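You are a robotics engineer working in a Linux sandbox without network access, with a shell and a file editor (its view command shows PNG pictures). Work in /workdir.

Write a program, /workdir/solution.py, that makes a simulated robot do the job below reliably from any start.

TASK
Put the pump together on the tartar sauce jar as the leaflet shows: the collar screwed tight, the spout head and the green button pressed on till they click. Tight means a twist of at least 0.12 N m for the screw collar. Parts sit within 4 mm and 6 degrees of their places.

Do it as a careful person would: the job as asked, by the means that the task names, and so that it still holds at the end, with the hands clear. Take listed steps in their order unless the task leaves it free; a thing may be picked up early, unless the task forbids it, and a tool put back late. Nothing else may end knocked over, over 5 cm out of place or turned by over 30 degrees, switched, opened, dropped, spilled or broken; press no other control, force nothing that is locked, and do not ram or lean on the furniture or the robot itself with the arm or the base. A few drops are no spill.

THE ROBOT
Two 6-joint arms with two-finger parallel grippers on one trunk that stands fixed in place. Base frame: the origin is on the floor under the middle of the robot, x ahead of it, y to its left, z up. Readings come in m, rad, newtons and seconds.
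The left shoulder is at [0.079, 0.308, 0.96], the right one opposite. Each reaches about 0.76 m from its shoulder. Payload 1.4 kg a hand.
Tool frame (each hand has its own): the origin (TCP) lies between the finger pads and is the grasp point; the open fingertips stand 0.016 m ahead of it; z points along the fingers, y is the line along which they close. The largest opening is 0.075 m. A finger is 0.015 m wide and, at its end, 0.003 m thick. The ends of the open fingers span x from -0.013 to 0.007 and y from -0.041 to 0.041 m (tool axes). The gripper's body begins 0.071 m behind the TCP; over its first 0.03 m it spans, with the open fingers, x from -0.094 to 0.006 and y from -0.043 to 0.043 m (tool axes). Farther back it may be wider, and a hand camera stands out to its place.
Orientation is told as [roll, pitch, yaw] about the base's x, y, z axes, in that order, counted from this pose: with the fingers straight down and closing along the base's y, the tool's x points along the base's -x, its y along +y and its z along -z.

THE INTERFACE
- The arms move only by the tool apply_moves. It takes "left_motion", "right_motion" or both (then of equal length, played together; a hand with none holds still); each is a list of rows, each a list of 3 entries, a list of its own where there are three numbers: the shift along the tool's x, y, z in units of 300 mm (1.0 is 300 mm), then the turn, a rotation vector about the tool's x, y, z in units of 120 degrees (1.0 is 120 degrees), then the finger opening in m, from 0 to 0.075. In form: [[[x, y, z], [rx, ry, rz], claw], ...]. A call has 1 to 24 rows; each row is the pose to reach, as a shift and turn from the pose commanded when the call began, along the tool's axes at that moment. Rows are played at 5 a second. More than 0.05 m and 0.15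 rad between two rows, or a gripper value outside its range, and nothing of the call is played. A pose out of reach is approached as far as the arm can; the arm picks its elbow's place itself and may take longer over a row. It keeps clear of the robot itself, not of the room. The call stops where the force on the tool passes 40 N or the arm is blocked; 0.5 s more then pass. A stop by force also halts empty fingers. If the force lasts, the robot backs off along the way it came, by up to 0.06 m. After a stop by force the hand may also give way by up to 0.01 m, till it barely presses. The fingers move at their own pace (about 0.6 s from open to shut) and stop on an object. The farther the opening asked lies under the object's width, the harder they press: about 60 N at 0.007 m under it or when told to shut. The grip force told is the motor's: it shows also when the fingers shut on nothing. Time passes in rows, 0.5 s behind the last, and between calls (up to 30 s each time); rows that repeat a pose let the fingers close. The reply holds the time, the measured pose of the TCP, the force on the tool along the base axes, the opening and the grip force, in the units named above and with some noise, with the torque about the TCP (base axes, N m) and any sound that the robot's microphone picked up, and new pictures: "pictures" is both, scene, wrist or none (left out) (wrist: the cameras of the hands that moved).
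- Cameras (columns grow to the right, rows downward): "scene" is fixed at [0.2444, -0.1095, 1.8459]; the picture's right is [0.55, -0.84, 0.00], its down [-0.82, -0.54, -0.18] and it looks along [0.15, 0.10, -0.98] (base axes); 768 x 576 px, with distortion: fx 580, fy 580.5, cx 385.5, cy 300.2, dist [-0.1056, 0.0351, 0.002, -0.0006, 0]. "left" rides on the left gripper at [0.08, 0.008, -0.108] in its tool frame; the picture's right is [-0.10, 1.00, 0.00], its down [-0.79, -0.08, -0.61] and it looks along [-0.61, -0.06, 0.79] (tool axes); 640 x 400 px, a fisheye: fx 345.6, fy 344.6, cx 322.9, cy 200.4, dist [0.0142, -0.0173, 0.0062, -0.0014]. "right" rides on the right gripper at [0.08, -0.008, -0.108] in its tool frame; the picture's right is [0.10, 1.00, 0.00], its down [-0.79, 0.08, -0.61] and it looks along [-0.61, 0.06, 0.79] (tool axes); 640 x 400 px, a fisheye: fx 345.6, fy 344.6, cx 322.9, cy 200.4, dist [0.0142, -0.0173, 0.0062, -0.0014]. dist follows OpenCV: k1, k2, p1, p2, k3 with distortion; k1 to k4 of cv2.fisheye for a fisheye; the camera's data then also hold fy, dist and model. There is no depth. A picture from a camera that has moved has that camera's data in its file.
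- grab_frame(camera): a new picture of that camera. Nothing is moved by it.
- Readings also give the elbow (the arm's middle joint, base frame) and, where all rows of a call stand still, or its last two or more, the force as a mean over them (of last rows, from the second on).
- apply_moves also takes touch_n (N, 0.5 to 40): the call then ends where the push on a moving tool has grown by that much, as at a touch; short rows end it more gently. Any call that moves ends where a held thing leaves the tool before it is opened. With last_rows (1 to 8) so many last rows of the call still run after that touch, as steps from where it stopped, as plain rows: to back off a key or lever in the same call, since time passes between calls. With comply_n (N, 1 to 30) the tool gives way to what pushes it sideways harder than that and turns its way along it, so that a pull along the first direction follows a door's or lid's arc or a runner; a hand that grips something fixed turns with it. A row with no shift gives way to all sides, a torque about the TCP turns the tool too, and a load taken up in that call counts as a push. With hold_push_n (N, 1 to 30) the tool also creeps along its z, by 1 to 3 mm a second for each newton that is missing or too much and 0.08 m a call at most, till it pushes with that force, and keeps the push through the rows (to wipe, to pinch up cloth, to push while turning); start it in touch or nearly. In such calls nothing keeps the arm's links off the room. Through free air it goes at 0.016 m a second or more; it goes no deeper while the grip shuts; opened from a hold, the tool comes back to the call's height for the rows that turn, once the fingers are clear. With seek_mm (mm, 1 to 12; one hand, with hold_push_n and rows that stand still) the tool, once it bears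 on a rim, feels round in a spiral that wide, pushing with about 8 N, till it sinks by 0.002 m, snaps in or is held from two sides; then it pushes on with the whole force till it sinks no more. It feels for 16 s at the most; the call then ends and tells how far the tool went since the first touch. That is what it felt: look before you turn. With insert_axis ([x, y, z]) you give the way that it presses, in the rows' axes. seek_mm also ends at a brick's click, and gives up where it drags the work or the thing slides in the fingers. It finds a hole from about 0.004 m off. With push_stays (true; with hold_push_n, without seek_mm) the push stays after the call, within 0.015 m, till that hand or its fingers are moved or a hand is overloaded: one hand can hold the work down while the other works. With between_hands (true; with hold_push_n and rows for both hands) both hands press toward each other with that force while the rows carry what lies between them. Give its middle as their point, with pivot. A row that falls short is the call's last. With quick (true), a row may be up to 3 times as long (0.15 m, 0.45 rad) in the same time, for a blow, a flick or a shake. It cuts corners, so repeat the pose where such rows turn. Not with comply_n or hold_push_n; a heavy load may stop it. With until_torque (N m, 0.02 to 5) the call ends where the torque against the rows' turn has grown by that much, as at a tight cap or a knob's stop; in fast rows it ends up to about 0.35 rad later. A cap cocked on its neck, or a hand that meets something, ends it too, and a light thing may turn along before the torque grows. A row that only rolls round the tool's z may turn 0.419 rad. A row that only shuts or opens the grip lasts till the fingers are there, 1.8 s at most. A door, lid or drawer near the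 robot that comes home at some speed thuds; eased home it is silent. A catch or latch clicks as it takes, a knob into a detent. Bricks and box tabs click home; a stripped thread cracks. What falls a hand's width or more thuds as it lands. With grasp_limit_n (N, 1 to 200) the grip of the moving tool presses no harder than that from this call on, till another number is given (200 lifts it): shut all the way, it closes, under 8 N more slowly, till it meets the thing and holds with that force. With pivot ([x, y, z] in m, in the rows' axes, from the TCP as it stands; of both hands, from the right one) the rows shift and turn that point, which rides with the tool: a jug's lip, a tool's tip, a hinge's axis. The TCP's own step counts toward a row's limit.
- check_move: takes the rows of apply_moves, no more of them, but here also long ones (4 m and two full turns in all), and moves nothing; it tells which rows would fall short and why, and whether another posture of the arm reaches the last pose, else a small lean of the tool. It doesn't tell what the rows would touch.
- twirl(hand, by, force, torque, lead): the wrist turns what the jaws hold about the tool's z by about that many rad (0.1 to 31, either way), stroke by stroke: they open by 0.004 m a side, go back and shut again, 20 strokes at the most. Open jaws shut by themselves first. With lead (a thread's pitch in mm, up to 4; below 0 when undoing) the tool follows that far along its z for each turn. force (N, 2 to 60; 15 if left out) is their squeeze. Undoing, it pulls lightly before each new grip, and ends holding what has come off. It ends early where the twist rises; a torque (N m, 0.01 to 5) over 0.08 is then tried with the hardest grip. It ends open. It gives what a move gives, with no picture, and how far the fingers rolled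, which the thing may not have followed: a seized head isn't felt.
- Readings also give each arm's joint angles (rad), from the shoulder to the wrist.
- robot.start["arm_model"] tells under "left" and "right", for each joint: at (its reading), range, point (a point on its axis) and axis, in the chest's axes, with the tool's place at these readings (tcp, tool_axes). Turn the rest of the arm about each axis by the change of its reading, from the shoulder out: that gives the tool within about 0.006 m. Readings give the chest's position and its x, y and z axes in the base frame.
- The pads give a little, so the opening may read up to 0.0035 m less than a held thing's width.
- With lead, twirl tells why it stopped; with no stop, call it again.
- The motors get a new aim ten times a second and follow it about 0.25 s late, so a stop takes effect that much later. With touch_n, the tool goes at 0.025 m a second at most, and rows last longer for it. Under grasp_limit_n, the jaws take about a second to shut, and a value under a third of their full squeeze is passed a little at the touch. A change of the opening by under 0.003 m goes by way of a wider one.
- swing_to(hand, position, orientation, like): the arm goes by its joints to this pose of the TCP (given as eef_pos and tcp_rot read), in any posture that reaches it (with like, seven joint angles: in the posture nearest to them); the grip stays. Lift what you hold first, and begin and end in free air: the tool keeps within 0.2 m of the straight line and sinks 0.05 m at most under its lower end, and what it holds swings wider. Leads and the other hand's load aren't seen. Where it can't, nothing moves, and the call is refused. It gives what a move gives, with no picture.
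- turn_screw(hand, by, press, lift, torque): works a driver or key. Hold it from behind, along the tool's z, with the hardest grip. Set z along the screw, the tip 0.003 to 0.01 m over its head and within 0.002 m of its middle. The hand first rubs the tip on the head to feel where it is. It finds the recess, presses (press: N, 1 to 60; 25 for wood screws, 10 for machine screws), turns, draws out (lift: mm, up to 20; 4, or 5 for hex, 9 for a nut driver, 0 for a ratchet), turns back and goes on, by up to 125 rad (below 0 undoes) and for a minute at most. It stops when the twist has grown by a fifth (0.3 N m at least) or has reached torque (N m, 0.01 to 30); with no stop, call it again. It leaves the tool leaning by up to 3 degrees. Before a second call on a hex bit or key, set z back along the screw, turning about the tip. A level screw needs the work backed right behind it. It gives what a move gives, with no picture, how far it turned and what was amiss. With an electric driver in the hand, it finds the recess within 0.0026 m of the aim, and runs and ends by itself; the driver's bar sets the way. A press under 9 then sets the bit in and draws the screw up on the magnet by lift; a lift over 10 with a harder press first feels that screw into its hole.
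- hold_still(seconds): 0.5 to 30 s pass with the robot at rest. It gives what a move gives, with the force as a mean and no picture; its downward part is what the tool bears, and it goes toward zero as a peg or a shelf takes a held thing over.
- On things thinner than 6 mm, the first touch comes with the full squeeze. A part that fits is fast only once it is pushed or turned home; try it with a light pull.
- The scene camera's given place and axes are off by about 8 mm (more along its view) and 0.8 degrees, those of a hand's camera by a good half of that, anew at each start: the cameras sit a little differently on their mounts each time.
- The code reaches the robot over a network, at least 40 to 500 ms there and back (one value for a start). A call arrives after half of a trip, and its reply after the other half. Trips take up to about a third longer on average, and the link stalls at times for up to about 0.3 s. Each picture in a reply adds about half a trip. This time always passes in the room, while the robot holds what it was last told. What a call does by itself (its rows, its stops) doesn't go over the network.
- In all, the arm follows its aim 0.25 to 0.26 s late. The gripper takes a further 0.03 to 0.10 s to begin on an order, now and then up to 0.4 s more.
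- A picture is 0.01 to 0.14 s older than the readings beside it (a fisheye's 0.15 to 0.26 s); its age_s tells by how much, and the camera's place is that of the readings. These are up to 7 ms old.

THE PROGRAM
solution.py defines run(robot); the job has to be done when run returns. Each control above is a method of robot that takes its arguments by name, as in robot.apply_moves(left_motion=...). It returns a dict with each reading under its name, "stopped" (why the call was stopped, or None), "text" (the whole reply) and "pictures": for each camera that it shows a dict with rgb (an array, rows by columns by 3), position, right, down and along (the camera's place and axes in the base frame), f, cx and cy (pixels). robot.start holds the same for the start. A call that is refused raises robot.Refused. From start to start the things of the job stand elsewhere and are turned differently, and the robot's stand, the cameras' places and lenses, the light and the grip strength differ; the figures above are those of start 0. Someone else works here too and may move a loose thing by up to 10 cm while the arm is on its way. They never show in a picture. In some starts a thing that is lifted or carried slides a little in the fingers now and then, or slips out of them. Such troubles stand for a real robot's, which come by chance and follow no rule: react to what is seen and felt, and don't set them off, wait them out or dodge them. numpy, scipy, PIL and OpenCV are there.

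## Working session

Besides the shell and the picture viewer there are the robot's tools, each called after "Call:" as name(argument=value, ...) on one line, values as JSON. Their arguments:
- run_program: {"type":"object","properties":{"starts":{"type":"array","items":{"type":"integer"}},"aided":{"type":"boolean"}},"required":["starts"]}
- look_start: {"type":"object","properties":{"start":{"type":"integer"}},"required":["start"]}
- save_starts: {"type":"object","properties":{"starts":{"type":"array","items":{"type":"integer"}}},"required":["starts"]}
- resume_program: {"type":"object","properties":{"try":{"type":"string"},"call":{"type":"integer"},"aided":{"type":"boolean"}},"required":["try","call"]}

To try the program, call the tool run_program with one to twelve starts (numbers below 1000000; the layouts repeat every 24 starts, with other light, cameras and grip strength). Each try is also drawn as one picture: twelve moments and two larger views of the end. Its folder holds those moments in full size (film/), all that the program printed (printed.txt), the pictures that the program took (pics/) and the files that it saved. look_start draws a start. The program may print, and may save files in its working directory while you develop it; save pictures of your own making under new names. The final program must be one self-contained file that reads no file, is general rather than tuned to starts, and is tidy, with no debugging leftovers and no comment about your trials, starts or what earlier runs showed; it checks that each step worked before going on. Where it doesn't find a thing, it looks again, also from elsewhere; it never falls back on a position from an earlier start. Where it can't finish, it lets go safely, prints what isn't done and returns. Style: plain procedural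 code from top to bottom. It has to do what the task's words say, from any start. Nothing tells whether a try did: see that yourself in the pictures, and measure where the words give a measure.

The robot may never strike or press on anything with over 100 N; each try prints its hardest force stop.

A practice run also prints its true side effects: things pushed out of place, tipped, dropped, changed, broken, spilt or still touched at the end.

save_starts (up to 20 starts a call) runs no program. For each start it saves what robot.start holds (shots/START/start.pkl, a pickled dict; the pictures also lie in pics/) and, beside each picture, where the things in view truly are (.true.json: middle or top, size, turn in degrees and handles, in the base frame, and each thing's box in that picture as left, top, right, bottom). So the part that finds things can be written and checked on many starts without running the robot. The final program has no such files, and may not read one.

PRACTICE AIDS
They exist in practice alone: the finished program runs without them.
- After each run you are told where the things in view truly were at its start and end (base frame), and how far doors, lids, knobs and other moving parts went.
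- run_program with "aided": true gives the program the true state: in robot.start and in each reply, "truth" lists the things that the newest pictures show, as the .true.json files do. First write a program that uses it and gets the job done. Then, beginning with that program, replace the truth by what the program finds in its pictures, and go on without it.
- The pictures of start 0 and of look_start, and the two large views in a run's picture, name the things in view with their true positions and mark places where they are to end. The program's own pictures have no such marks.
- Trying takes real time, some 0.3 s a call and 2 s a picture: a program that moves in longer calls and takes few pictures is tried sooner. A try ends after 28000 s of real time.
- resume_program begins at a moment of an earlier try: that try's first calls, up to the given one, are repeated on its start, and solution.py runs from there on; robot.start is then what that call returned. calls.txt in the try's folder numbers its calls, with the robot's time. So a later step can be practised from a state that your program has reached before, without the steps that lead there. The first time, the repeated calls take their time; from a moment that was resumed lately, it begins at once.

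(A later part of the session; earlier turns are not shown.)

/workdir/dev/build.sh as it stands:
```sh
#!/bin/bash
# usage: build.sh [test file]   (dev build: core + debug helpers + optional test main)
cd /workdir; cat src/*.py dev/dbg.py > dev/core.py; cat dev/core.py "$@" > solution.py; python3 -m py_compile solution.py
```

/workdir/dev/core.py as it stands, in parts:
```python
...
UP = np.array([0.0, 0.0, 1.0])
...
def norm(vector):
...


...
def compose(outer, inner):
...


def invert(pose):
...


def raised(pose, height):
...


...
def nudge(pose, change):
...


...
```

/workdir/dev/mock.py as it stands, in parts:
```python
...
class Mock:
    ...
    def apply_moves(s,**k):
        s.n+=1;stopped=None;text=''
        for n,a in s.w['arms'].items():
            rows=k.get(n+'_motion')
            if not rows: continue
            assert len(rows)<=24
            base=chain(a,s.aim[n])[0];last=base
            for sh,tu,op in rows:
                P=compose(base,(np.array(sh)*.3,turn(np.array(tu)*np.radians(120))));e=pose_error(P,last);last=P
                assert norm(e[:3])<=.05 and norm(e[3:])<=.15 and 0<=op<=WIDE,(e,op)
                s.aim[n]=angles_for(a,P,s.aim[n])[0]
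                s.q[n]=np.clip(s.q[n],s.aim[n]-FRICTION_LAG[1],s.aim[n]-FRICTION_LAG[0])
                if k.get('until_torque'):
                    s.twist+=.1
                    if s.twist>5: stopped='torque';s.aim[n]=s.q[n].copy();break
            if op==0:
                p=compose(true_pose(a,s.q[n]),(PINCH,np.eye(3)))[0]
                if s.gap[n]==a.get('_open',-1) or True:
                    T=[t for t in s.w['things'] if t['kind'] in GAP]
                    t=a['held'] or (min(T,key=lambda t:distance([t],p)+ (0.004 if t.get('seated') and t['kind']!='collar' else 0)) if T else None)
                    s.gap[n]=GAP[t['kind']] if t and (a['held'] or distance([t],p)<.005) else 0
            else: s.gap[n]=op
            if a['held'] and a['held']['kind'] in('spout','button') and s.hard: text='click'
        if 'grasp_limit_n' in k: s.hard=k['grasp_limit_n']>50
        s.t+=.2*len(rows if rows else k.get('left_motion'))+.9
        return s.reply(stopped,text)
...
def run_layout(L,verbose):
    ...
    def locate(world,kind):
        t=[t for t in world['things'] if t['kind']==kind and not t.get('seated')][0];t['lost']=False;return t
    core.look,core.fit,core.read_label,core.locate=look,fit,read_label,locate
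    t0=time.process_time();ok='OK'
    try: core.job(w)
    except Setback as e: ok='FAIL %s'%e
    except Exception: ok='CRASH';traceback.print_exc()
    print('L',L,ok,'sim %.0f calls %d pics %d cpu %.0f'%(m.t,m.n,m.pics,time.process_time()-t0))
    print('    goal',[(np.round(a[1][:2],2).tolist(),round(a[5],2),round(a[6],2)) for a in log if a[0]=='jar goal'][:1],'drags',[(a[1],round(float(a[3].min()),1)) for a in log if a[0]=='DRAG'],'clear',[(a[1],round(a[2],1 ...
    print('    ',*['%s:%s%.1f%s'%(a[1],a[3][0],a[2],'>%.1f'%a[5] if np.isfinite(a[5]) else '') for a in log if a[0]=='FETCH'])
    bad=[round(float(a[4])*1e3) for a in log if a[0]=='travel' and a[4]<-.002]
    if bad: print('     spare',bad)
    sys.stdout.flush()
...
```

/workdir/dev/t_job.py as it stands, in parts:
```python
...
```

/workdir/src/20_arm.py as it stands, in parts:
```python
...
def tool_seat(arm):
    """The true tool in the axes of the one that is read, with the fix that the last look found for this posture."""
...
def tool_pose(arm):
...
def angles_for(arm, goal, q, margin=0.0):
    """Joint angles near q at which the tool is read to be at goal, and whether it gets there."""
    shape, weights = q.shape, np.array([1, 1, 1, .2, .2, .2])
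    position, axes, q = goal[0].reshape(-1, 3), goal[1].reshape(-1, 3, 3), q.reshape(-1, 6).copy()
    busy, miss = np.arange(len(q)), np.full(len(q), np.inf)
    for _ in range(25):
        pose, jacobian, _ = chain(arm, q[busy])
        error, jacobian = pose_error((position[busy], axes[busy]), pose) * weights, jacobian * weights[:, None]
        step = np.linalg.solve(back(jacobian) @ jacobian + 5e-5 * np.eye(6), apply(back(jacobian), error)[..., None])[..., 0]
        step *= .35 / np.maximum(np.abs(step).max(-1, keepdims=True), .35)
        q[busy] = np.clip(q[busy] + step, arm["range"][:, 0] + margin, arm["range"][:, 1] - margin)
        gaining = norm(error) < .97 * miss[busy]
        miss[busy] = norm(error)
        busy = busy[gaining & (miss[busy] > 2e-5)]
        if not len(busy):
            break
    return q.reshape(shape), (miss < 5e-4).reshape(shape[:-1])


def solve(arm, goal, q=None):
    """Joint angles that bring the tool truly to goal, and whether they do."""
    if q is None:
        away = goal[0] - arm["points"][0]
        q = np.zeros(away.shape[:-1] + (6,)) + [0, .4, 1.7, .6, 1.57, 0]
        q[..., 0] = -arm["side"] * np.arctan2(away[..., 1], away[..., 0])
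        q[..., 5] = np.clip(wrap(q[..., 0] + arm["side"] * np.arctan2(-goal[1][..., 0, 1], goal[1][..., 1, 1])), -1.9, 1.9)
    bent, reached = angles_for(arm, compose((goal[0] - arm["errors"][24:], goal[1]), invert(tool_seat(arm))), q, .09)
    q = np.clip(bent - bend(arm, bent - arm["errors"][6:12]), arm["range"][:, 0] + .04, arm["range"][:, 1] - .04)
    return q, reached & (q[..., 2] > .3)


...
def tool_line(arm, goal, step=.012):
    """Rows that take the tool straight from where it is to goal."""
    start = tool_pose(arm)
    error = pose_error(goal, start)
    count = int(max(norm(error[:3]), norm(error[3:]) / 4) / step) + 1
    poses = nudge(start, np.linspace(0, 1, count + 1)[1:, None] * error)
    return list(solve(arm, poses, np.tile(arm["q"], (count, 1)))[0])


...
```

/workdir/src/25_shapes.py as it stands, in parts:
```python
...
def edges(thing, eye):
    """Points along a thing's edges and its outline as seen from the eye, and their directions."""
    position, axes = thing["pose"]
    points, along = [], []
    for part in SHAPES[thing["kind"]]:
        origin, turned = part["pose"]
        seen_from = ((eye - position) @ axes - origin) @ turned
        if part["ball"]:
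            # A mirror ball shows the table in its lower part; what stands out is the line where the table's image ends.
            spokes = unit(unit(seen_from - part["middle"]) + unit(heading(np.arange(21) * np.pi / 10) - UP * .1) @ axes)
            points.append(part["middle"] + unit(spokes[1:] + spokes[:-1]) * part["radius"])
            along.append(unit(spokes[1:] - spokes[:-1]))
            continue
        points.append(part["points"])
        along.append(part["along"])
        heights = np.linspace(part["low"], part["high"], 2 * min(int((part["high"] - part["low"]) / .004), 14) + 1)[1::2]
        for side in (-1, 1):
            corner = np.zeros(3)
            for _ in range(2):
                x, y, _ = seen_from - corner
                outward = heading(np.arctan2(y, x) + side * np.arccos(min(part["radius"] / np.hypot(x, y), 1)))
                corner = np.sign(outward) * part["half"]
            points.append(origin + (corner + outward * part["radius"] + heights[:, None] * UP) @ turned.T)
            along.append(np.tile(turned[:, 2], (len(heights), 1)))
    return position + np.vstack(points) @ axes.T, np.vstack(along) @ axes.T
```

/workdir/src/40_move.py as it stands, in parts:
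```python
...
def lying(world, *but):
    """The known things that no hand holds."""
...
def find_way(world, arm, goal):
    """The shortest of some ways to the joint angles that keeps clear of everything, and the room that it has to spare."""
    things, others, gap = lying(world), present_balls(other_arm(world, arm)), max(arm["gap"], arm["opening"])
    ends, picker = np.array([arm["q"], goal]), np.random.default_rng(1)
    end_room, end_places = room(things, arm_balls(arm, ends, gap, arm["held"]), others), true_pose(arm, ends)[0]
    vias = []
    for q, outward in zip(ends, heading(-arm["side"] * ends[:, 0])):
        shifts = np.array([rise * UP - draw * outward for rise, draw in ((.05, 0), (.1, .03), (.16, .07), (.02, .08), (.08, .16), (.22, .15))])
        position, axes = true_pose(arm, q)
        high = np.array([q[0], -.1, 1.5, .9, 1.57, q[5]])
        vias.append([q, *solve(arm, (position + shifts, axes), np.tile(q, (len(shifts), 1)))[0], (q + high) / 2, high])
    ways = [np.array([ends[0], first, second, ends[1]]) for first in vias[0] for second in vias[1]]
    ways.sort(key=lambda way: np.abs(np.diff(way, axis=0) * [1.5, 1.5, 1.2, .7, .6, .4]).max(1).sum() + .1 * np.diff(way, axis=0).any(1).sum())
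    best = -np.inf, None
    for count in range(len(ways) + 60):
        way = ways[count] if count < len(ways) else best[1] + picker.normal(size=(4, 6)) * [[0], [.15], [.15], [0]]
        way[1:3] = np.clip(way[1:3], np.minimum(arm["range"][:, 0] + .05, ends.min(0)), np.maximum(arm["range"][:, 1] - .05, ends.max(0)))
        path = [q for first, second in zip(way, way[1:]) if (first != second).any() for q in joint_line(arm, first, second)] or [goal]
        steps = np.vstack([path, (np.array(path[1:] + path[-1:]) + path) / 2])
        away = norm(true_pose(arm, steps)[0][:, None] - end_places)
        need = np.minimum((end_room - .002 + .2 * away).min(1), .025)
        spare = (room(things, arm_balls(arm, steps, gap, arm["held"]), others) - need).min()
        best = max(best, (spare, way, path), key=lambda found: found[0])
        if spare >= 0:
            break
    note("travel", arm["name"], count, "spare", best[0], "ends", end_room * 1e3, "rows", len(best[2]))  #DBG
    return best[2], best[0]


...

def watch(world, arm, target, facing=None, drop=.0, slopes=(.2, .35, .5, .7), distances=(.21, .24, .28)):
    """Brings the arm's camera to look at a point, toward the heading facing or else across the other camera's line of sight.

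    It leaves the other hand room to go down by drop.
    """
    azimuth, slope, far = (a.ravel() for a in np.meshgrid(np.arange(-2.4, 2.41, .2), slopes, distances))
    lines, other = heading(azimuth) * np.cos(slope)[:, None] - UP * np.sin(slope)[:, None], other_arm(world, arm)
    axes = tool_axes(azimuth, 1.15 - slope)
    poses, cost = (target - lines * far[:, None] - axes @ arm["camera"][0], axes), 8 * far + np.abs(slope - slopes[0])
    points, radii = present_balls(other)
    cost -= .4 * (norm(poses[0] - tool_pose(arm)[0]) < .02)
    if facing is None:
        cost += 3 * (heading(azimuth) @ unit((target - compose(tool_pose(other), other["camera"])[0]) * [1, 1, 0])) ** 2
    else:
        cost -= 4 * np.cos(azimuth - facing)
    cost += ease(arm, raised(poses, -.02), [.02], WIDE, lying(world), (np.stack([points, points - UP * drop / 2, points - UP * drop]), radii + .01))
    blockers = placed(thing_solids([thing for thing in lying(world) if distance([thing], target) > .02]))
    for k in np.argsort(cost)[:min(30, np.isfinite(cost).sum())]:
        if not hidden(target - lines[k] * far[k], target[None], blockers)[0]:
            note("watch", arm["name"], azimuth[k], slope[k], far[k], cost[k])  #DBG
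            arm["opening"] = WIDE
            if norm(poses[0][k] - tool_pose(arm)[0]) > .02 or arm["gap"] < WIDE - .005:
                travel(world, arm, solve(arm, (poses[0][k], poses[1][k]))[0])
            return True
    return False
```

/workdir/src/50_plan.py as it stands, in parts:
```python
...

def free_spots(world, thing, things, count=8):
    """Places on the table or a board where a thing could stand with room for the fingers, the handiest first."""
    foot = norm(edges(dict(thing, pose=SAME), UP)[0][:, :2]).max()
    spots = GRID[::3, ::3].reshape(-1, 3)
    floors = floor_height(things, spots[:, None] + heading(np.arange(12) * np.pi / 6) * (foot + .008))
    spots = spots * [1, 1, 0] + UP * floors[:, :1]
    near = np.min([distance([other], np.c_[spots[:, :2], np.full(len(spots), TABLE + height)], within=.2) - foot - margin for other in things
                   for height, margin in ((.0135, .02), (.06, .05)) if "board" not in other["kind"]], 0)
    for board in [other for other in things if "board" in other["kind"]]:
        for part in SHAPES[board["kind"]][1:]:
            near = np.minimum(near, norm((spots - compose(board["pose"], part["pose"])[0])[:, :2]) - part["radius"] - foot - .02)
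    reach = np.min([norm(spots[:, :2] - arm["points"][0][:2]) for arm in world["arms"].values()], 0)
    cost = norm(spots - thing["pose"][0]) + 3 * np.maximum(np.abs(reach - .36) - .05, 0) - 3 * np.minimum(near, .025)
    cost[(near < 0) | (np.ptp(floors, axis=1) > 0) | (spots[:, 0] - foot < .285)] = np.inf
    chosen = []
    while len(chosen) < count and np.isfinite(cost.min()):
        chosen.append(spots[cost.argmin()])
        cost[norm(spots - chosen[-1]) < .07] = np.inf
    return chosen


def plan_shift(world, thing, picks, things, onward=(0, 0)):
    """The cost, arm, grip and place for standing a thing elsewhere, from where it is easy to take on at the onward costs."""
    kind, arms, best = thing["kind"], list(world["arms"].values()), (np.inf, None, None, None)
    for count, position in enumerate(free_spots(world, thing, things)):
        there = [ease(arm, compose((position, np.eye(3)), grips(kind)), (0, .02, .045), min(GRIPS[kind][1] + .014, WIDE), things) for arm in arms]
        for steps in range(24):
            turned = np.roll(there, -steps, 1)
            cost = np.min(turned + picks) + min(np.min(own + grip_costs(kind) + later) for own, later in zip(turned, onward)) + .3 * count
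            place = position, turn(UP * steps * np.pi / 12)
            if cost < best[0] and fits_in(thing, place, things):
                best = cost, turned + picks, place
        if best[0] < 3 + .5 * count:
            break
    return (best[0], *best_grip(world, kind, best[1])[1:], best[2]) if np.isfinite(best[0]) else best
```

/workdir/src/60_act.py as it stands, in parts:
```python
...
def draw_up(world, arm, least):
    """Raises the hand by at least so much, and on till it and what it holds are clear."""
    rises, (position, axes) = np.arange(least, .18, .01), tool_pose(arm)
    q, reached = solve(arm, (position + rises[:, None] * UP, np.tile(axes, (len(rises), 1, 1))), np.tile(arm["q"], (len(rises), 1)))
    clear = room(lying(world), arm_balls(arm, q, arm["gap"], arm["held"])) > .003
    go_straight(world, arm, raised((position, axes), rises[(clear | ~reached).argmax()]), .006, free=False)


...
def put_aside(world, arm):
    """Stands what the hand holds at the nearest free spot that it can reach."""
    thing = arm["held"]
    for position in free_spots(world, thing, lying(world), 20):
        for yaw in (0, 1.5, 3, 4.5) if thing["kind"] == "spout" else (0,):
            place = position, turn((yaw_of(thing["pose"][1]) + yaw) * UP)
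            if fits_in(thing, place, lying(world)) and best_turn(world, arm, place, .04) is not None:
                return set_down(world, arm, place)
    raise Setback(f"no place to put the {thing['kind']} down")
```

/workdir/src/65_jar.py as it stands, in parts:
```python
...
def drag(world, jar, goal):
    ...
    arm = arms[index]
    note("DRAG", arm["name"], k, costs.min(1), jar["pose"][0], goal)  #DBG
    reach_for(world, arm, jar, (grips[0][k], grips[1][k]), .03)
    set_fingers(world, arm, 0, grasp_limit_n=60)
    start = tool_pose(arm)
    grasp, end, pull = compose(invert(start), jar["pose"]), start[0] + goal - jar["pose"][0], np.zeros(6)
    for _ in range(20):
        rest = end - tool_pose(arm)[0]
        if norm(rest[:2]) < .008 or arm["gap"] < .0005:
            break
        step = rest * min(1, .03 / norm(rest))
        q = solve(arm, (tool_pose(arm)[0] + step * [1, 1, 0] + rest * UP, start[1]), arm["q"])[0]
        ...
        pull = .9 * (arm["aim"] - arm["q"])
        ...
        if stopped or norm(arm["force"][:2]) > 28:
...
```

```bash
cd /workdir; python3 - <<'EOF'
s=open('/workdir/src/20_arm.py').read()
s=s.replace("position, axes, q = goal[0].reshape(-1, 3), goal[1].reshape(-1, 3, 3), q.reshape(-1, 6).copy()","position, axes, q = goal[0].reshape(-1, 3), np.broadcast_to(goal[1], shape[:-1] + (3, 3)).reshape(-1, 3, 3), q.reshape(-1, 6).copy()")
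s=s.replace('''    """Joint angles that bring the tool truly to goal, and whether they do."""
    if q is None:''','''    """Joint angles that bring the tool truly to goal, near q if that is given, and whether they do."""
    if q is None:''')
s=s.replace("    bent, reached = angles_for(arm, compose((goal[0] - arm[\"errors\"][24:], goal[1]), invert(tool_seat(arm))), q, .09)","    read = compose((goal[0] - arm[\"errors\"][24:], goal[1]), invert(tool_seat(arm)))\n    bent, reached = angles_for(arm, read, np.broadcast_to(q, read[0].shape[:-1] + (6,)), .09)")
s=s.replace('''    poses = nudge(start, np.linspace(0, 1, count + 1)[1:, None] * error)
    return list(solve(arm, poses, np.tile(arm["q"], (count, 1)))[0])''','''    return list(solve(arm, nudge(start, np.linspace(0, 1, count + 1)[1:, None] * error), arm["q"])[0])''')
open('/workdir/src/20_arm.py','w').write(s)
s=open('/workdir/src/40_move.py').read()
s=s.replace("np.tile(q, (len(shifts), 1))","q")
open('/workdir/src/40_move.py','w').write(s)
s=open('/workdir/src/60_act.py').read()
s=s.replace('''    rises, (position, axes) = np.arange(least, .18, .01), tool_pose(arm)
    q, reached = solve(arm, (position + rises[:, None] * UP, np.tile(axes, (len(rises), 1, 1))), np.tile(arm["q"], (len(rises), 1)))
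''','''    rises = np.arange(least, .18, .01)
    q, reached = solve(arm, raised(tool_pose(arm), rises), arm["q"])
''').replace("raised((position, axes), rises[(clear","raised(tool_pose(arm), rises[(clear")
open('/workdir/src/60_act.py','w').write(s)
s=open('/workdir/src/25_shapes.py').read()
s=s.replace('''np.arccos(min(part["radius"] / np.hypot(x, y), 1))''','''np.arccos(part["radius"] / max(np.hypot(x, y), part["radius"]))''')
open('/workdir/src/25_shapes.py','w').write(s)
EOF
dev/build.sh; cd dev; timeout 500 python3 mock.py 0 -v 2>&1 | cut -c1-200 | grep -v "^ *nudge\|^measure\|^sight\|^CHECK\|settled" | head -190
```

```text
jar goal [ 0.36 -0.09  0.74] from [ 0.36 -0.09  0.74] 0.0 0.3669 0.4967
grip barrel [ inf 3.73] [165. -30.]
CLEAR barrel 3.7437 [0.35 0.05 0.75] [0.32 0.06 0.74]
travel right 0 spare 0.002 ends [35.   23.84] rows 15
reached barrel [ 0.3  -0.89  1.6   6.15 -0.96  2.48] F [0. 0. 0.]
gripped barrel 0.0297 [ 0.3  -0.89  1.6   6.15 -0.96  2.48] F [0. 0. 0.]
travel right 1 spare 0.0024 ends [13.43 35.  ] rows 25
set down barrel [-2.21 -1.45 -3.01 -7.33  0.97  5.88] [0. 0. 0.]
grip lid [1.34 3.16] [255.  23.]
FETCH lid 1.3389 left shift inf
travel left 0 spare 0.01 ends [35. 35.] rows 6
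reached lid [-0.82 -0.83  1.6   4.37 -2.81  0.17] F [0. 0. 0.]
gripped lid 0.0426 [-0.82 -0.83  1.6   4.37 -2.81  0.17] F [0. 0. 0.]
travel right 0 spare 0.01 ends [35. 35.] rows 22
travel left 3 spare 0.002 ends [35.   21.95] rows 18
watch right 0.4 0.35 0.28 4.4358
travel right 6 spare 0.0033 ends [35.  28.9] rows 18
line up lid 0 [ -1.08  -1.59 -16.73  -9.4   -5.43  -5.6 ] height 22.2641
line up lid 1 [ 0.13 -0.21 -2.06 -0.41  4.65 -1.57] height 7.5871
dipped lid [-1.55  1.86 -8.53 17.41  9.96  1.49] F [0. 0. 0.]
SEAT lid 0.5 [-1.55  1.92 -0.77 17.41  9.96  1.49] height 116.7342
grip barrel [0.98 0.42] [315.  23.]
FETCH barrel 0.419 right shift inf
travel left 0 spare 0.01 ends [20.79 35.  ] rows 27
travel right 0 spare 0.01 ends [35. 35.] rows 16
reached barrel [ 0.43 -0.85  0.97  4.74 -0.39  4.47] F [0. 0. 0.]
gripped barrel 0.0297 [ 0.43 -0.85  0.97  4.74 -0.39  4.47] F [0. 0. 0.]
travel right 5 spare 0.002 ends [35.   26.66] rows 12
watch left -1.0 0.2 0.28 4.0203
travel left 0 spare 0.01 ends [35. 35.] rows 20
line up barrel 0 [  1.98  -1.26 -16.17   7.67 -15.31  -0.01] height 21.7564
line up barrel 1 [ 0.21  0.11 -0.29  2.16  3.36  0.01] height 5.8817
dipped barrel [ -2.71  -1.69 -14.37 -24.53  32.05   0.13] F [0. 0. 0.]
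lowered barrel [-0.12  0.    3.15 -2.43 -1.88  3.33] F [0. 0. 0.]
touched barrel [ -3.37  -2.01  -4.05 -13.29  15.73   3.37] F [0. 0. 0.]
SEAT barrel 0.5 [ -3.37  -2.01  -4.05 -13.31  15.71  -0.05] height 27.945
grip ball [inf 0.7] [75.  8.]
FETCH ball 0.6984 right shift inf
travel right 1 spare 0.0017 ends [35.   25.95] rows 11
reached ball [-2.43  1.14 -2.98  0.13  7.19 -0.68] F [0. 0. 0.]
gripped ball 0.0123 [-2.43  1.14 -2.98  0.13  7.19 -0.68] F [0. 0. 0.]
travel right 3 spare 0.002 ends [23.47 19.73] rows 20
watch left -1.6 0.2 0.24 2.7216
travel left 3 spare 0.0039 ends [20.5 35. ] rows 12
line up ball 0 [  0.6    1.25 -15.89   8.26 -16.97  -0.01] height 21.4095
line up ball 1 [-0.16  0.66 -0.35 -2.2  -0.23  0.06] height 5.871
grip spring [2.02  inf] [285.  42.]
FETCH spring 2.0202 left shift inf
travel left 1 spare 0.0064 ends [35. 35.] rows 21
reached spring [-0.29  1.07  1.4  -5.09  0.77 -4.  ] F [0. 0. 0.]
gripped spring 0.0211 [-0.29  1.07  1.4  -5.09  0.77 -4.  ] F [0. 0. 0.]
travel right 0 spare 0.01 ends [35. 35.] rows 17
travel left 2 spare 0.002 ends [35.   22.54] rows 17
watch right 0.4 0.2 0.24 2.6629
travel right 12 spare 0.01 ends [35. 35.] rows 19
line up spring 0 [ -0.79  -1.39 -15.92 -10.73  -8.89  -0.  ] height 21.4981
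line up spring 1 [-0.23 -0.62  0.08  1.78 -0.13  0.05] height 5.3173
dipped spring [ -1.06   2.01 -13.57  19.22  19.93   0.  ] F [0. 0. 0.]
lowered spring [ 0.95  1.05  2.43  0.46  0.78 -0.79] F [0. 0. 0.]
touched spring [ 0.95  1.05  2.43  0.46  0.78 -0.79] F [0. 0. 0.]
grip plunger [ inf 1.13] [315.  23.]
FETCH plunger 1.1299 right shift inf
travel right 61 spare 0.0005 ends [35. 35.] rows 34
reached plunger [-0.64  0.71  1.02 -6.22 -3.53 -2.55] F [0. 0. 0.]
gripped plunger 0.0107 [-0.64  0.71  1.02 -6.22 -3.53 -2.55] F [0. 0. 0.]
travel left 0 spare 0.01 ends [35. 35.] rows 27
travel right 1 spare 0.002 ends [35.   21.75] rows 14
watch left -1.4 0.2 0.24 2.4873
travel left 0 spare 0.01 ends [35. 35.] rows 21
line up plunger 0 [  0.06   1.76 -16.18  11.06 -12.96   0.01] height 21.7604
line up plunger 1 [-0.07  0.16 -0.29 -5.56 -0.4  -0.08] height 5.8759
dipped plunger [ -1.9   -1.69 -14.27 -20.18  33.24  -0.09] F [0. 0. 0.]
lowered plunger [ 0.01 -0.82  2.66  0.57  3.12 -0.49] F [0. 0. 0.]
touched plunger [ -1.26  -1.8   -3.58 -10.39  17.32  -0.51] F [0. 0. 0.]
SEAT plunger 0.5 [ -1.26  -1.8   -3.58 -10.39  17.33  -0.03] height 123.4215
grip collar [9.32 1.21] [15. 23.]
FETCH collar 1.2081 right shift inf
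travel right 9 spare 0.0048 ends [18.12 33.68] rows 23
reached collar [-0.44  0.59  1.38 -2.81 -6.31  6.59] F [0. 0. 0.]
gripped collar 0.0514 [-0.44  0.59  1.38 -2.81 -6.31  6.59] F [0. 0. 0.]
travel left 0 spare 0.01 ends [35. 35.] rows 21
travel right 10 spare 0.0037 ends [35.   28.68] rows 25
watch left -1.6 0.2 0.24 2.7042
travel left 0 spare 0.01 ends [35. 35.] rows 21
line up collar 0 [ -0.54  -0.59 -38.67   8.15 -13.2   -0.01] height 44.2216
line up collar 1 [ 0.6   0.4  -0.43  0.82  4.7  -0.07] height 5.9858
line up collar 2 [ 0.07  0.01 -0.52 -5.2   8.14 -0.15] height 6.0815
dipped collar [ -0.42  -0.3  -14.19 -20.71  25.02   0.19] F [0. 0. 0.]
lowered collar [ 0.6  -1.48  2.68 -3.86  0.09 -0.91] F [0. 0. 0.]
touched collar [ -0.34  -2.2   -3.55 -14.74  14.32  -0.88] F [0. 0. 0.]
SEAT collar 0.5 [ -0.34  -2.2   -3.55 -14.74  14.32   0.07] height 146.4463
grip collar [2.16 1.65] [90.  8.]
travel left 0 spare 0.0069 ends [22.28 35.  ] rows 21
travel right 0 spare 0.0005 ends [28.59 29.03] rows 17
reached collar [-0.62 -0.21  1.57 -2.75 -8.33 13.68] F [0. 0. 0.]
stroke 0 1.5658 from [-0.62 -0.21  1.57 -2.75 -8.33 13.68] end [-0.65  1.02 -0.22  1.19  1.15  4.98] F [0. 0. 0.] [0. 0. 0.] 0.0514
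stroke 1 1.5658 from [ 0.93 -0.85 -0.25 -1.45 -0.87 -4.93] end [-0.65  1.02 -0.23  1.17  1.17  4.98] F [0. 0. 0.] [0. 0. 0.] 0.0514
stroke 2 1.5658 from [ 0.93 -0.85 -0.24 -1.45 -0.87 -4.93] end [-0.65  1.02 -0.23  1.17  1.17  4.98] F [0. 0. 0.] [0. 0. 0.] 0.0514
STOPPED torque
stroke 3 0.3086 from [ 0.93 -0.85 -0.24 -1.45 -0.87 -4.93] end [   2.41   -1.2     0.32    1.77    0.12 1262.21] F [0. 0. 0.] [0. 0. 0.] 0.0514
watch left -1.0 0.2 0.28 4.2237
travel left 0 spare 0.0051 ends [35.   30.07] rows 20
SEAT collar 0.5 [-0.34 -2.2  -8.55  0.    0.    0.  ] height 141.4463
grip ring [ inf 1.92] [345.  30.]
FETCH ring 1.9196 right shift inf
travel right 13 spare 0.0013 ends [28.36 30.4 ] rows 24
reached ring [-2.04  0.79 -2.91 -2.1   4.87  1.09] F [0. 0. 0.]
gripped ring 0.0249 [-2.04  0.79 -2.91 -2.1   4.87  1.09] F [0. 0. 0.]
travel right 7 spare 0.0006 ends [29.29 20.83] rows 27
watch left -1.0 0.2 0.24 4.5161
travel left 0 spare 0.007 ends [35.   32.05] rows 4
line up ring 0 [ -0.37   0.25 -16.07   9.43 -16.03   0.01] height 21.6448
line up ring 1 [ 0.42  0.06 -0.2   2.83  4.47  0.05] height 5.7732
dipped ring [ -0.21   0.06 -14.32 -22.8   32.2    0.13] F [0. 0. 0.]
lowered ring [ 0.61 -1.19  2.42 -3.15 -0.66 -0.66] F [0. 0. 0.]
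touched ring [ -0.07  -1.55  -3.6  -11.28  14.73  -0.64] F [0. 0. 0.]
SEAT ring 0.5 [ -0.07  -1.55  -3.6  -11.28  14.73  -0.07] height 168.399
grip ring [ inf 1.27] [60.  8.]
FETCH ring 1.2656 right shift inf
travel right 81 spare 0.0003 ends [16.96 10.63] rows 18
reached ring [-1.76 -1.98 -2.96 -2.04  7.06 -1.14] F [0. 0. 0.]
gripped ring 0.0249 [-1.76 -1.98 -2.96 -2.04  7.06 -1.14] F [0. 0. 0.]
travel left 0 spare 0.01 ends [35. 35.] rows 22
travel right 3 spare 0.002 ends [11.38 21.37] rows 14
watch left -1.0 0.2 0.28 5.4494
travel left 0 spare 0.0088 ends [35. 35.] rows 20
line up ring 0 [ -0.36   0.21 -16.25  11.79 -13.41   0.01] height 21.7874
line up ring 1 [ 0.3   0.18 -0.41  3.31  3.56  0.09] height 5.9424
dipped ring [ -0.1   -0.03 -14.32 -28.84  29.65   0.1 ] F [0. 0. 0.]
lowered ring [ 0.73 -1.27  2.79 -2.99 -0.77 -0.58] F [0. 0. 0.]
touched ring [  0.24  -1.64  -3.61 -13.97  13.91  -0.55] F [0. 0. 0.]
SEAT ring 0.5 [  0.24  -1.64  -3.61 -13.97  13.91   0.02] height 178.9946
grip spout [ inf 1.32] [180.  16.]
FETCH spout 1.3163 right shift inf
travel right 30 spare 0.0008 ends [18.69 34.29] rows 32
reached spout [-0.08  0.84  1.35 -5.29 -1.84 -0.24] F [0. 0. 0.]
gripped spout 0.029 [-0.08  0.84  1.35 -5.29 -1.84 -0.24] F [0. 0. 0.]
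travel right 2 spare 0.002 ends [35.   22.82] rows 25
watch left -1.0 0.2 0.28 4.4145
line up spout 0 [ -0.6    0.09 -16.69   9.39 -12.2    5.05] height 22.2341
line up spout 1 [  0.38  -0.13  -0.32   1.66   3.67 -10.16] height 5.865
dipped spout [ -0.17   0.27  -8.93 -16.32  18.08  10.26] F [0. 0. 0.]
HEARD 495.5 ['click']
  press 4 [ 0.72 -0.86 -0.24  2.63  1.04 -1.23] F [0. 0. 0.] [0. 0. 0.] 0.029
HEARD 497.0 ['click']
  unloaded [ 0.43 -0.6  -0.49  0.94  1.35 -0.43] F [0. 0. 0.]
PRESSED spout True
SEAT spout 0.5 [  0.77  -1.02  -2.72 -15.37  19.43   9.85] height 218.2829
grip button [ inf 1.27] [345.  36.]
FETCH button 1.2665 right shift inf
travel right 4 spare 0.01 ends [32. 35.] rows 24
reached button [-0.58  0.14 -2.93 -9.86 -0.48 -0.36] F [0. 0. 0.]
gripped button 0.036 [-0.58  0.14 -2.93 -9.86 -0.48 -0.36] F [0. 0. 0.]
travel right 8 spare 0.002 ends [35.  23.1] rows 21
watch left -1.4 0.2 0.24 2.3855
travel left 0 spare 0.0057 ends [35.   30.87] rows 5
line up button 0 [  0.36  -0.46 -16.62   8.56 -12.77  -0.01] height 22.2241
line up button 1 [ 0.23  0.33 -0.43  0.77  4.13  0.01] height 6.0341
dipped button [  0.48   0.29  -8.   -16.6   14.17   0.1 ] F [0. 0. 0.]
HEARD 539.2 ['click']
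  press 4 [ -2.52  -4.11  -3.02 -11.74  15.39  -7.04] F [0. 0. 0.] [0. 0. 0.] 0.036
HEARD 540.7 ['click']
  unloaded [ -3.1   -3.5   -3.35 -11.83  17.36  -3.83] F [0. 0. 0.]
PRESSED button True
SEAT button 0.5 [ -1.37  -3.84  -5.71 -28.33  31.62   0.26] height 245.2876
travel left 0 spare 0.01 ends [31.47 35.  ] rows 21
travel right 1 spare 0.01 ends [31.69 35.  ] rows 23
L 0 OK sim 557 calls 201 pics 81 cpu 24
    goal [] drags [] clear []
    
```

```bash
cd /workdir/dev; timeout 560 python3 mock.py 1 2 3 4 5 6 7 8 9 10 11 2>&1 | cut -c1-260; cat /tmp/f2.txt | cut -c1-200
```

```text
L 1 OK sim 613 calls 227 pics 85 cpu 21
    goal [([0.42, -0.03], np.float64(0.45), np.float64(0.49))] drags [('right', 0.7), ('right', 0.5), ('right', 0.1)] clear []
     lid:l1.3 barrel:r0.9 ball:r0.8 spring:r1.1 plunger:r1.4 collar:r1.4 ring:r1.8 ring:r1.8 spout:linf>2.2 spout:r1.9 button:r1.5
L 2 OK sim 577 calls 215 pics 83 cpu 24
    goal [([0.45, 0.08], np.float64(0.45), np.float64(0.54))] drags [('left', 0.2), ('left', 0.0), ('left', 0.0)] clear []
     lid:l1.0 barrel:l0.5 ball:l0.8 spring:l0.9 plunger:r2.0 collar:l1.3 ring:l2.0 ring:r2.6 spout:l4.7 button:r2.3
L 3 OK sim 680 calls 255 pics 91 cpu 30
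    goal [([0.44, 0.05], np.float64(0.45), np.float64(0.51))] drags [('left', 0.7), ('left', 0.5), ('left', 0.1)] clear [('ring', np.float64(0.2)), ('button', np.float64(0.3))]
     lid:l1.5 barrel:l0.6 ball:l0.7 spring:l1.0 plunger:r2.0 collar:r2.1 ring:r4.1 ring:l1.5 spout:linf>2.9 spout:r2.6 button:l1.0
L 4 OK sim 510 calls 184 pics 79 cpu 21
    goal [([0.42, 0.13], np.float64(0.4), np.float64(0.56))] drags [] clear []
     lid:l1.4 barrel:l0.3 ball:l0.7 spring:l0.9 plunger:l2.0 collar:r2.6 ring:r2.2 ring:r2.2 spout:r2.8 button:l0.6
L 5 OK sim 541 calls 191 pics 87 cpu 25
    goal [([0.44, 0.07], np.float64(0.45), np.float64(0.53))] drags [] clear []
     lid:l1.1 barrel:l0.6 ball:l0.9 spring:l1.6 plunger:r1.8 collar:r3.2 ring:l1.9 ring:r6.6 spout:r2.8 button:r2.1
L 6 OK sim 675 calls 257 pics 91 cpu 36
    goal [([0.4, -0.09], np.float64(0.4), np.float64(0.52))] drags [('right', 0.8), ('right', 0.4), ('right', 0.2)] clear [('barrel', np.float64(0.1)), ('ring', np.float64(0.2)), ('button', np.float64(0.4))]
     lid:l2.6 barrel:r0.9 ball:l1.9 spring:r1.3 plunger:r1.4 collar:r1.3 ring:r1.9 ring:r2.0 spout:r3.5 button:r1.1
L 7 OK sim 647 calls 242 pics 85 cpu 30
    goal [([0.41, 0.1], np.float64(0.4), np.float64(0.53))] drags [('left', 0.7), ('left', 0.5), ('left', 0.2)] clear [('spout', np.float64(1.4))]
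     lid:l0.9 barrel:l0.5 ball:l1.3 spring:l1.0 plunger:l1.7 collar:r2.1 ring:r2.4 ring:l1.8 spout:r3.0 button:l1.1
L 8 OK sim 639 calls 235 pics 87 cpu 31
    goal [([0.41, -0.02], np.float64(0.45), np.float64(0.48))] drags [('left', 0.8), ('left', 0.7)] clear [('spring', np.float64(0.8)), ('lid', np.float64(0.9))]
     lid:l1.0 barrel:l0.8 ball:l0.9 spring:r1.1 plunger:r1.4 collar:r2.8 ring:r1.7 ring:r2.3 spout:r2.1 button:r2.3
L 9 OK sim 651 calls 241 pics 91 cpu 34
    goal [([0.41, -0.03], np.float64(0.44), np.float64(0.48))] drags [('left', 3.0), ('right', 0.8), ('left', 0.6)] clear [('collar', np.float64(0.9))]
     lid:l1.7 barrel:l1.9 ball:l1.6 spring:l1.9 plunger:r2.3 collar:l2.2 ring:l2.6 ring:l2.3 spout:r2.7 button:r2.3
Setback: the other hand's camera has no view of the work.
L 10 OK sim 588 calls 211 pics 81 cpu 34
    goal [([0.44, 0.1], np.float64(0.43), np.float64(0.55))] drags [] clear []
     lid:l1.6 barrel:l0.4 ball:l1.4 ball:l0.6 spring:l0.9 plunger:l1.9 collar:r2.2 ring:l1.8 ring:l1.6 spout:l3.3 button:r1.7
Setback: there is no way to take the spout to its place.
Setback: there is no way to take the spout to its place.
Setback: there is no way to take the spout to its place.
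Setback: there is no way to take the spout to its place.
Setback: there is no way to take the spout to its place.
Setback: there is no way to take the spout to its place.
L 11 FAIL it went wrong each time sim 592 calls 222 pics 69 cpu 42
    goal [([0.44, 0.04], np.float64(0.46), np.float64(0.51))] drags [('left', 0.6), ('left', 0.5), ('left', 0.1)] clear [('ball', np.float64(1.2)), ('barrel', np.float64(0.0))]
     lid:l1.0 barrel:l0.8 ball:l0.9 spring:l1.1 plunger:r2.0 collar:r2.4 ring:r2.3 ring:l1.8 spout:linf spout:linf spout:linf spout:linf spout:linf spout:linf
0 22s 0 [(array([ 0.72, -0.01]), 1)] spout 0.46 d3.0 a2(0) y0
1 18s 0 [(array([ 0.74, -0.04]), 1)]
2 18s 0 [(array([0.7, 0. ]), 10)] ball 0.39 d1.8 a0(0) y0
3 19s 0 [(array([0.77, 0.03]), 14)]
4 18s 0 [(array([0.75, 0.19]), 6)] ball 0.40 d4.8 a0(0) y0
5 19s 0 [(array([0.74, 0.11]), -3)] ball 0.36 d2.2 a0(0) y0
6 19s 0 [(array([ 0.76, -0.11]), -3)]
7 20s 0 [(array([0.72, 0.11]), -4)]
8 21s 0 [(array([ 0.74, -0.04]), -1)]
9 20s 1 [(array([0.55, 0.24]), 0)] ball 0.38 d1.6 a0(0) y-0
10 21s 0 [(array([0.69, 0.06]), 1)]
11 22s 0 [(array([0.74, 0.04]), -14)] ball 0.20 d1.4 a0(0) y0
12 25s 0 [(array([0.7 , 0.14]), -11)]
13 24s 0 [(array([ 0.72, -0.05]), -1)] ball 0.33 d6.0 a0(0) y-0
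14 25s 0 [(array([0.68, 0.  ]), 9)] spout 0.37 d1.6 a3(0) y-1
15 24s 0 [(array([0.73, 0.01]), -1)] ball 0.42 d1.9 a0(0) y0
16 23s 0 [(array([ 0.67, -0.13]), -9)] plunger 0.31 d1.9 a0(0) y-0 ball 0.43 d2.6 a0(0) y-0
17 26s 0 [(array([0.73, 0.12]), -10)]
18 22s 0 [(array([ 0.69, -0.11]), -1)] spout 0.38 d2.2 a2(0) y0 spring 0.44 d2.3 a7(90) y0
19 24s 0 [(array([0.76, 0.09]), 3)]
```

```bash
cd /workdir/dev; timeout 60 python3 mock.py 2 -v 2>&1 | cut -c1-200 | grep -v "^ *nudge\|^measure\|^sight\|^CHECK\|settled" | head -40; cat /tmp/f2.txt | tail -4
```

```text
jar goal [0.45 0.08 0.74] from [0.53 0.04 0.74] 1.8582 0.4483 0.5403
DRAG left 14 [0.17 0.58] [0.53 0.04 0.74] [0.45 0.08 0.74]
travel left 0 spare 0.002 ends [35.   25.88] rows 11
reached jar [-0.08  0.34  2.09 -9.74 -0.03 -5.5 ] F [0. 0. 0.]
  drag [-79.31  36.74  -0.41] [ 51.77 -21.12  -5.44   8.19  19.13  -5.1 ] F [0. 0. 0.] 0
jar goal [0.45 0.08 0.74] from [0.5  0.05 0.74] 1.6369 0.4483 0.5403
DRAG left 6 [0.05 0.51] [0.5  0.05 0.74] [0.45 0.08 0.74]
travel left 0 spare 0.0019 ends [27.56 25.94] rows 3
reached jar [ 0.16  0.91  2.07 -6.51 -0.75 -1.05] F [0. 0. 0.]
  drag [-49.28  21.18  -0.  ] [22.03 -5.5  -4.82  9.29 20.19 -4.5 ] F [0. 0. 0.] 0
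jar goal [0.45 0.08 0.74] from [0.47 0.07 0.74] 1.5365 0.4483 0.5403
DRAG left 6 [0.05 0.49] [0.47 0.07 0.74] [0.45 0.08 0.74]
travel left 0 spare 0.002 ends [28.27 25.93] rows 2
reached jar [ 0.01  0.99  1.29 -5.23  0.24 -1.23] F [0. 0. 0.]
  drag [-19.36   5.57   0.  ] [ 0.34  3.52 -4.43  9.23 20.31 -4.54] F [0. 0. 0.] 0
grip lid [ 1. inf] [210.   8.]
FETCH lid 0.9986 left shift inf
travel left 2 spare 0.005 ends [27.53 35.  ] rows 13
reached lid [-0.49  0.33  1.32 -3.11 -1.67 -0.03] F [0. 0. 0.]
gripped lid 0.0426 [-0.49  0.33  1.32 -3.11 -1.67 -0.03] F [0. 0. 0.]
travel left 5 spare 0.002 ends [35.   21.98] rows 25
watch right 1.8 0.35 0.28 3.4469
travel right 0 spare 0.01 ends [35. 35.] rows 20
line up lid 0 [  0.75  -1.4  -15.99  -5.4  -14.33  -0.78] height 21.5106
line up lid 1 [ 0.35 -0.14  0.02 -2.93  1.18 -2.76] height 5.4058
dipped lid [-1.98  0.99 -8.23 11.82 15.94  2.69] F [0. 0. 0.]
SEAT lid 0.5 [-1.98  0.99 -1.73 11.82 15.94  2.69] height 115.769
grip barrel [0.54  inf] [120.  30.]
FETCH barrel 0.5434 left shift inf
travel left 0 spare 0.0082 ends [19.25 35.  ] rows 14
reached barrel [-0.3  -1.14  1.38  3.66 -0.25  0.24] F [0. 0. 0.]
gripped barrel 0.0297 [-0.3  -1.14  1.38  3.66 -0.25  0.24] F [0. 0. 0.]
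travel left 3 spare 0.0004 ends [35.   26.66] rows 19
watch right 0.6 0.2 0.28 2.9647
travel right 2 spare 0.0081 ends [35. 35.] rows 21
line up barrel 0 [  0.08  -2.17 -16.76  -6.67 -10.26  -0.01] height 22.3319
line up barrel 1 [ 0.38 -0.25 -0.1   3.83 -2.26  0.07] height 5.6726
dipped barrel [ -2.55   1.27 -13.86  10.16  32.24   0.07] F [0. 0. 0.]
lowered barrel [ 0.03  0.43  3.42 -2.43  1.4   2.3 ] F [0. 0. 0.]
touched barrel [-2.84  1.8  -3.89  5.03 16.97  2.32] F [0. 0. 0.]
18 22s 0 [(array([ 0.69, -0.11]), -1)] spout 0.38 d2.2 a2(0) y0 spring 0.44 d2.3 a7(90) y0
19 24s 0 [(array([0.76, 0.09]), 3)]
20 23s 0 [(array([0.67, 0.13]), -7)]
21 23s 0 [(array([0.7 , 0.03]), -4)] ball 0.44 d4.2 a0(0) y0
```

```bash
cd /workdir; python3 - <<'EOF'
s=open('/workdir/src/65_jar.py').read()
s=s.replace(''' or arm["gap"] < .0005:''',':')
open('/workdir/src/65_jar.py','w').write(s)
s=open('/workdir/src/40_move.py').read()
s=s.replace("slopes=(.2, .35, .5, .7), distances=(.21, .24, .28)","slopes=(.2, .35, .5, .7, .95), distances=(.21, .24, .28, .34)")
open('/workdir/src/40_move.py','w').write(s)
s=open('/workdir/src/50_plan.py').read()
s=s.replace('''def free_spots(world, thing, things, count=8):
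    """Places on the table or a board where a thing could stand with room for the fingers, the handiest first."""''','''def free_spots(thing, things, arms, count=8):
    """Places on the table or a board where a thing could stand with room for the fingers, the handiest for the arms first."""''')
s=s.replace('''    reach = np.min([norm(spots[:, :2] - arm["points"][0][:2]) for arm in world["arms"].values()], 0)
    cost = norm(spots - thing["pose"][0]) + 3 * np.maximum(np.abs(reach - .36) - .05, 0) - 3 * np.minimum(near, .025)
''','''    reach = np.max([np.abs(norm(spots[:, :2] - arm["points"][0][:2]) - .39) for arm in arms], 0)
    cost = norm(spots - thing["pose"][0]) + 4 * np.maximum(reach - .08, 0) - 3 * np.minimum(near, .025)
''')
s=s.replace('''    for count, position in enumerate(free_spots(world, thing, things)):
''','''    first = np.min(picks, (1, 2)).argmin()
    last = (np.min(onward, (1, 2)) + (np.arange(2) != first)).argmin() if np.ndim(onward) > 1 else first
    for count, position in enumerate(free_spots(thing, things, [arms[first], arms[last]])):
''')
open('/workdir/src/50_plan.py','w').write(s)
s=open('/workdir/src/60_act.py').read()
s=s.replace("free_spots(world, thing, lying(world), 20)","free_spots(thing, lying(world), [arm], 20)")
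open('/workdir/src/60_act.py','w').write(s)
s=open('/workdir/dev/mock.py').read()
s=s.replace("if s.gap[n]==a.get('_open',-1) or True:","if not s.shut.get(n):").replace("            else: s.gap[n]=op\n","            else: s.gap[n]=op\n            s.shut[n]=op==0\n").replace("s.low=1","s.shut={}")
s=s.replace("round(a[5],2),round(a[6],2)","round(float(a[5]),2),round(float(a[6]),2)").replace("round(a[2],1))","round(float(a[2]),1))")
open('/workdir/dev/mock.py','w').write(s)
EOF
dev/build.sh; cd dev; (timeout 560 python3 mock.py 10 11 12 13 14 15 16 > /tmp/m1.txt 2>&1 &); timeout 560 python3 mock.py 17 18 19 20 21 22 23 2>&1 | cut -c1-260; sleep 5; cat /tmp/m1.txt | cut -c1-260
```

```text
L 17 OK sim 651 calls 243 pics 87 cpu 36
    goal [([0.4, 0.02], 0.44, 0.46)] drags [('left', 0.7)] clear [('button', 0.4), ('ball', 0.7), ('spring', 0.8)]
     lid:l1.0 barrel:l1.2 ball:l0.7 spring:r1.1 plunger:r1.3 collar:r1.2 ring:r1.9 ring:r1.8 spout:r2.8 button:l1.0
L 18 OK sim 589 calls 217 pics 83 cpu 29
    goal [([0.4, 0.0], 0.45, 0.46)] drags [('left', 0.1)] clear []
     lid:l0.9 barrel:l0.5 ball:l0.7 spring:l3.2 plunger:r1.2 collar:r1.2 ring:r2.4 ring:l2.4 spout:linf>2.7 spout:r2.4 button:r1.0
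L 19 OK sim 595 calls 221 pics 83 cpu 25
    goal [([0.45, 0.09], 0.44, 0.55)] drags [('left', 0.9)] clear []
     lid:l0.9 barrel:l0.6 ball:l1.5 spring:l1.1 plunger:r2.0 collar:r2.0 ring:l1.6 ring:r2.4 spout:linf>7.3 spout:r4.6 button:r1.6
L 20 OK sim 570 calls 208 pics 81 cpu 34
    goal [([0.44, 0.05], 0.45, 0.51)] drags [('left', 0.1)] clear []
     lid:l0.9 barrel:l0.6 ball:r0.9 spring:l1.2 plunger:r1.6 collar:r1.6 ring:l2.1 ring:r2.2 spout:l1.8 button:r1.2
L 21 OK sim 597 calls 219 pics 83 cpu 27
    goal [([0.4, -0.01], 0.45, 0.46)] drags [('right', 0.7)] clear [('lid', 0.9)]
     lid:l0.9 barrel:l0.6 ball:r0.9 spring:l1.1 plunger:r1.1 collar:r1.4 ring:l2.3 ring:r1.9 spout:r2.1 button:r0.8
L 22 OK sim 623 calls 226 pics 81 cpu 29
    goal [([0.41, 0.03], 0.44, 0.48)] drags [('right', 0.1)] clear []
     lid:l1.0 barrel:l0.9 ball:l0.7 spring:l1.0 plunger:r1.4 collar:r1.4 ring:r2.5 ring:l1.9 spout:linf>2.4 spout:r2.2 button:r0.9
L 23 OK sim 588 calls 215 pics 81 cpu 22
    goal [([0.44, -0.06], 0.45, 0.52)] drags [('right', 0.5)] clear [('barrel', 0.1)]
     lid:l1.2 barrel:r0.7 ball:l1.1 spring:l1.4 plunger:r1.1 collar:r1.1 ring:r1.6 ring:r3.9 spout:r1.6 button:r0.7
L 10 OK sim 553 calls 196 pics 79 cpu 27
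    goal [([0.44, 0.1], 0.43, 0.55)] drags [] clear []
     lid:l1.6 barrel:l0.4 ball:l1.4 spring:l0.9 plunger:l1.9 collar:r2.2 ring:l1.8 ring:l1.6 spout:l3.3 button:r1.7
L 11 OK sim 618 calls 224 pics 83 cpu 32
    goal [([0.44, 0.04], 0.46, 0.51)] drags [('left', 0.6)] clear [('ball', 1.2)]
     lid:l0.9 barrel:l0.6 ball:l0.8 spring:l1.1 plunger:r1.6 collar:r2.2 ring:r2.1 ring:l2.0 spout:r3.5 button:l1.0
L 12 OK sim 654 calls 236 pics 85 cpu 37
    goal [([0.44, 0.05], 0.45, 0.52)] drags [('left', 0.7)] clear [('ring', 0.2), ('ball', 0.9)]
     lid:l0.9 barrel:l0.5 ball:l0.8 spring:l1.0 plunger:r1.7 collar:r1.7 ring:l1.4 ring:l1.5 spout:r3.0 button:r1.6
L 13 OK sim 606 calls 229 pics 85 cpu 34
    goal [([0.42, 0.04], 0.45, 0.5)] drags [('left', 0.6)] clear [('barrel', 0.0), ('ball', 0.7)]
     lid:l1.0 barrel:l0.5 ball:r0.9 spring:l1.0 plunger:r1.6 collar:r1.5 ring:r1.9 ring:r2.7 spout:r1.7 button:r2.3
L 14 OK sim 569 calls 197 pics 79 cpu 28
    goal [([0.46, -0.11], 0.44, 0.57)] drags [] clear []
     lid:l1.7 barrel:r1.1 ball:r2.1 spring:r1.4 plunger:r1.1 collar:r1.1 ring:r1.4 ring:r1.4 spout:r2.5 button:r1.2
L 15 OK sim 578 calls 213 pics 83 cpu 31
    goal [([0.4, 0.02], 0.44, 0.46)] drags [('left', 0.3)] clear [('ball', 0.7)]
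     lid:l1.2 barrel:l0.5 ball:l0.7 spring:l0.9 plunger:r1.4 collar:r1.3 ring:r1.7 ring:r1.7 spout:r1.3 button:r1.5
```

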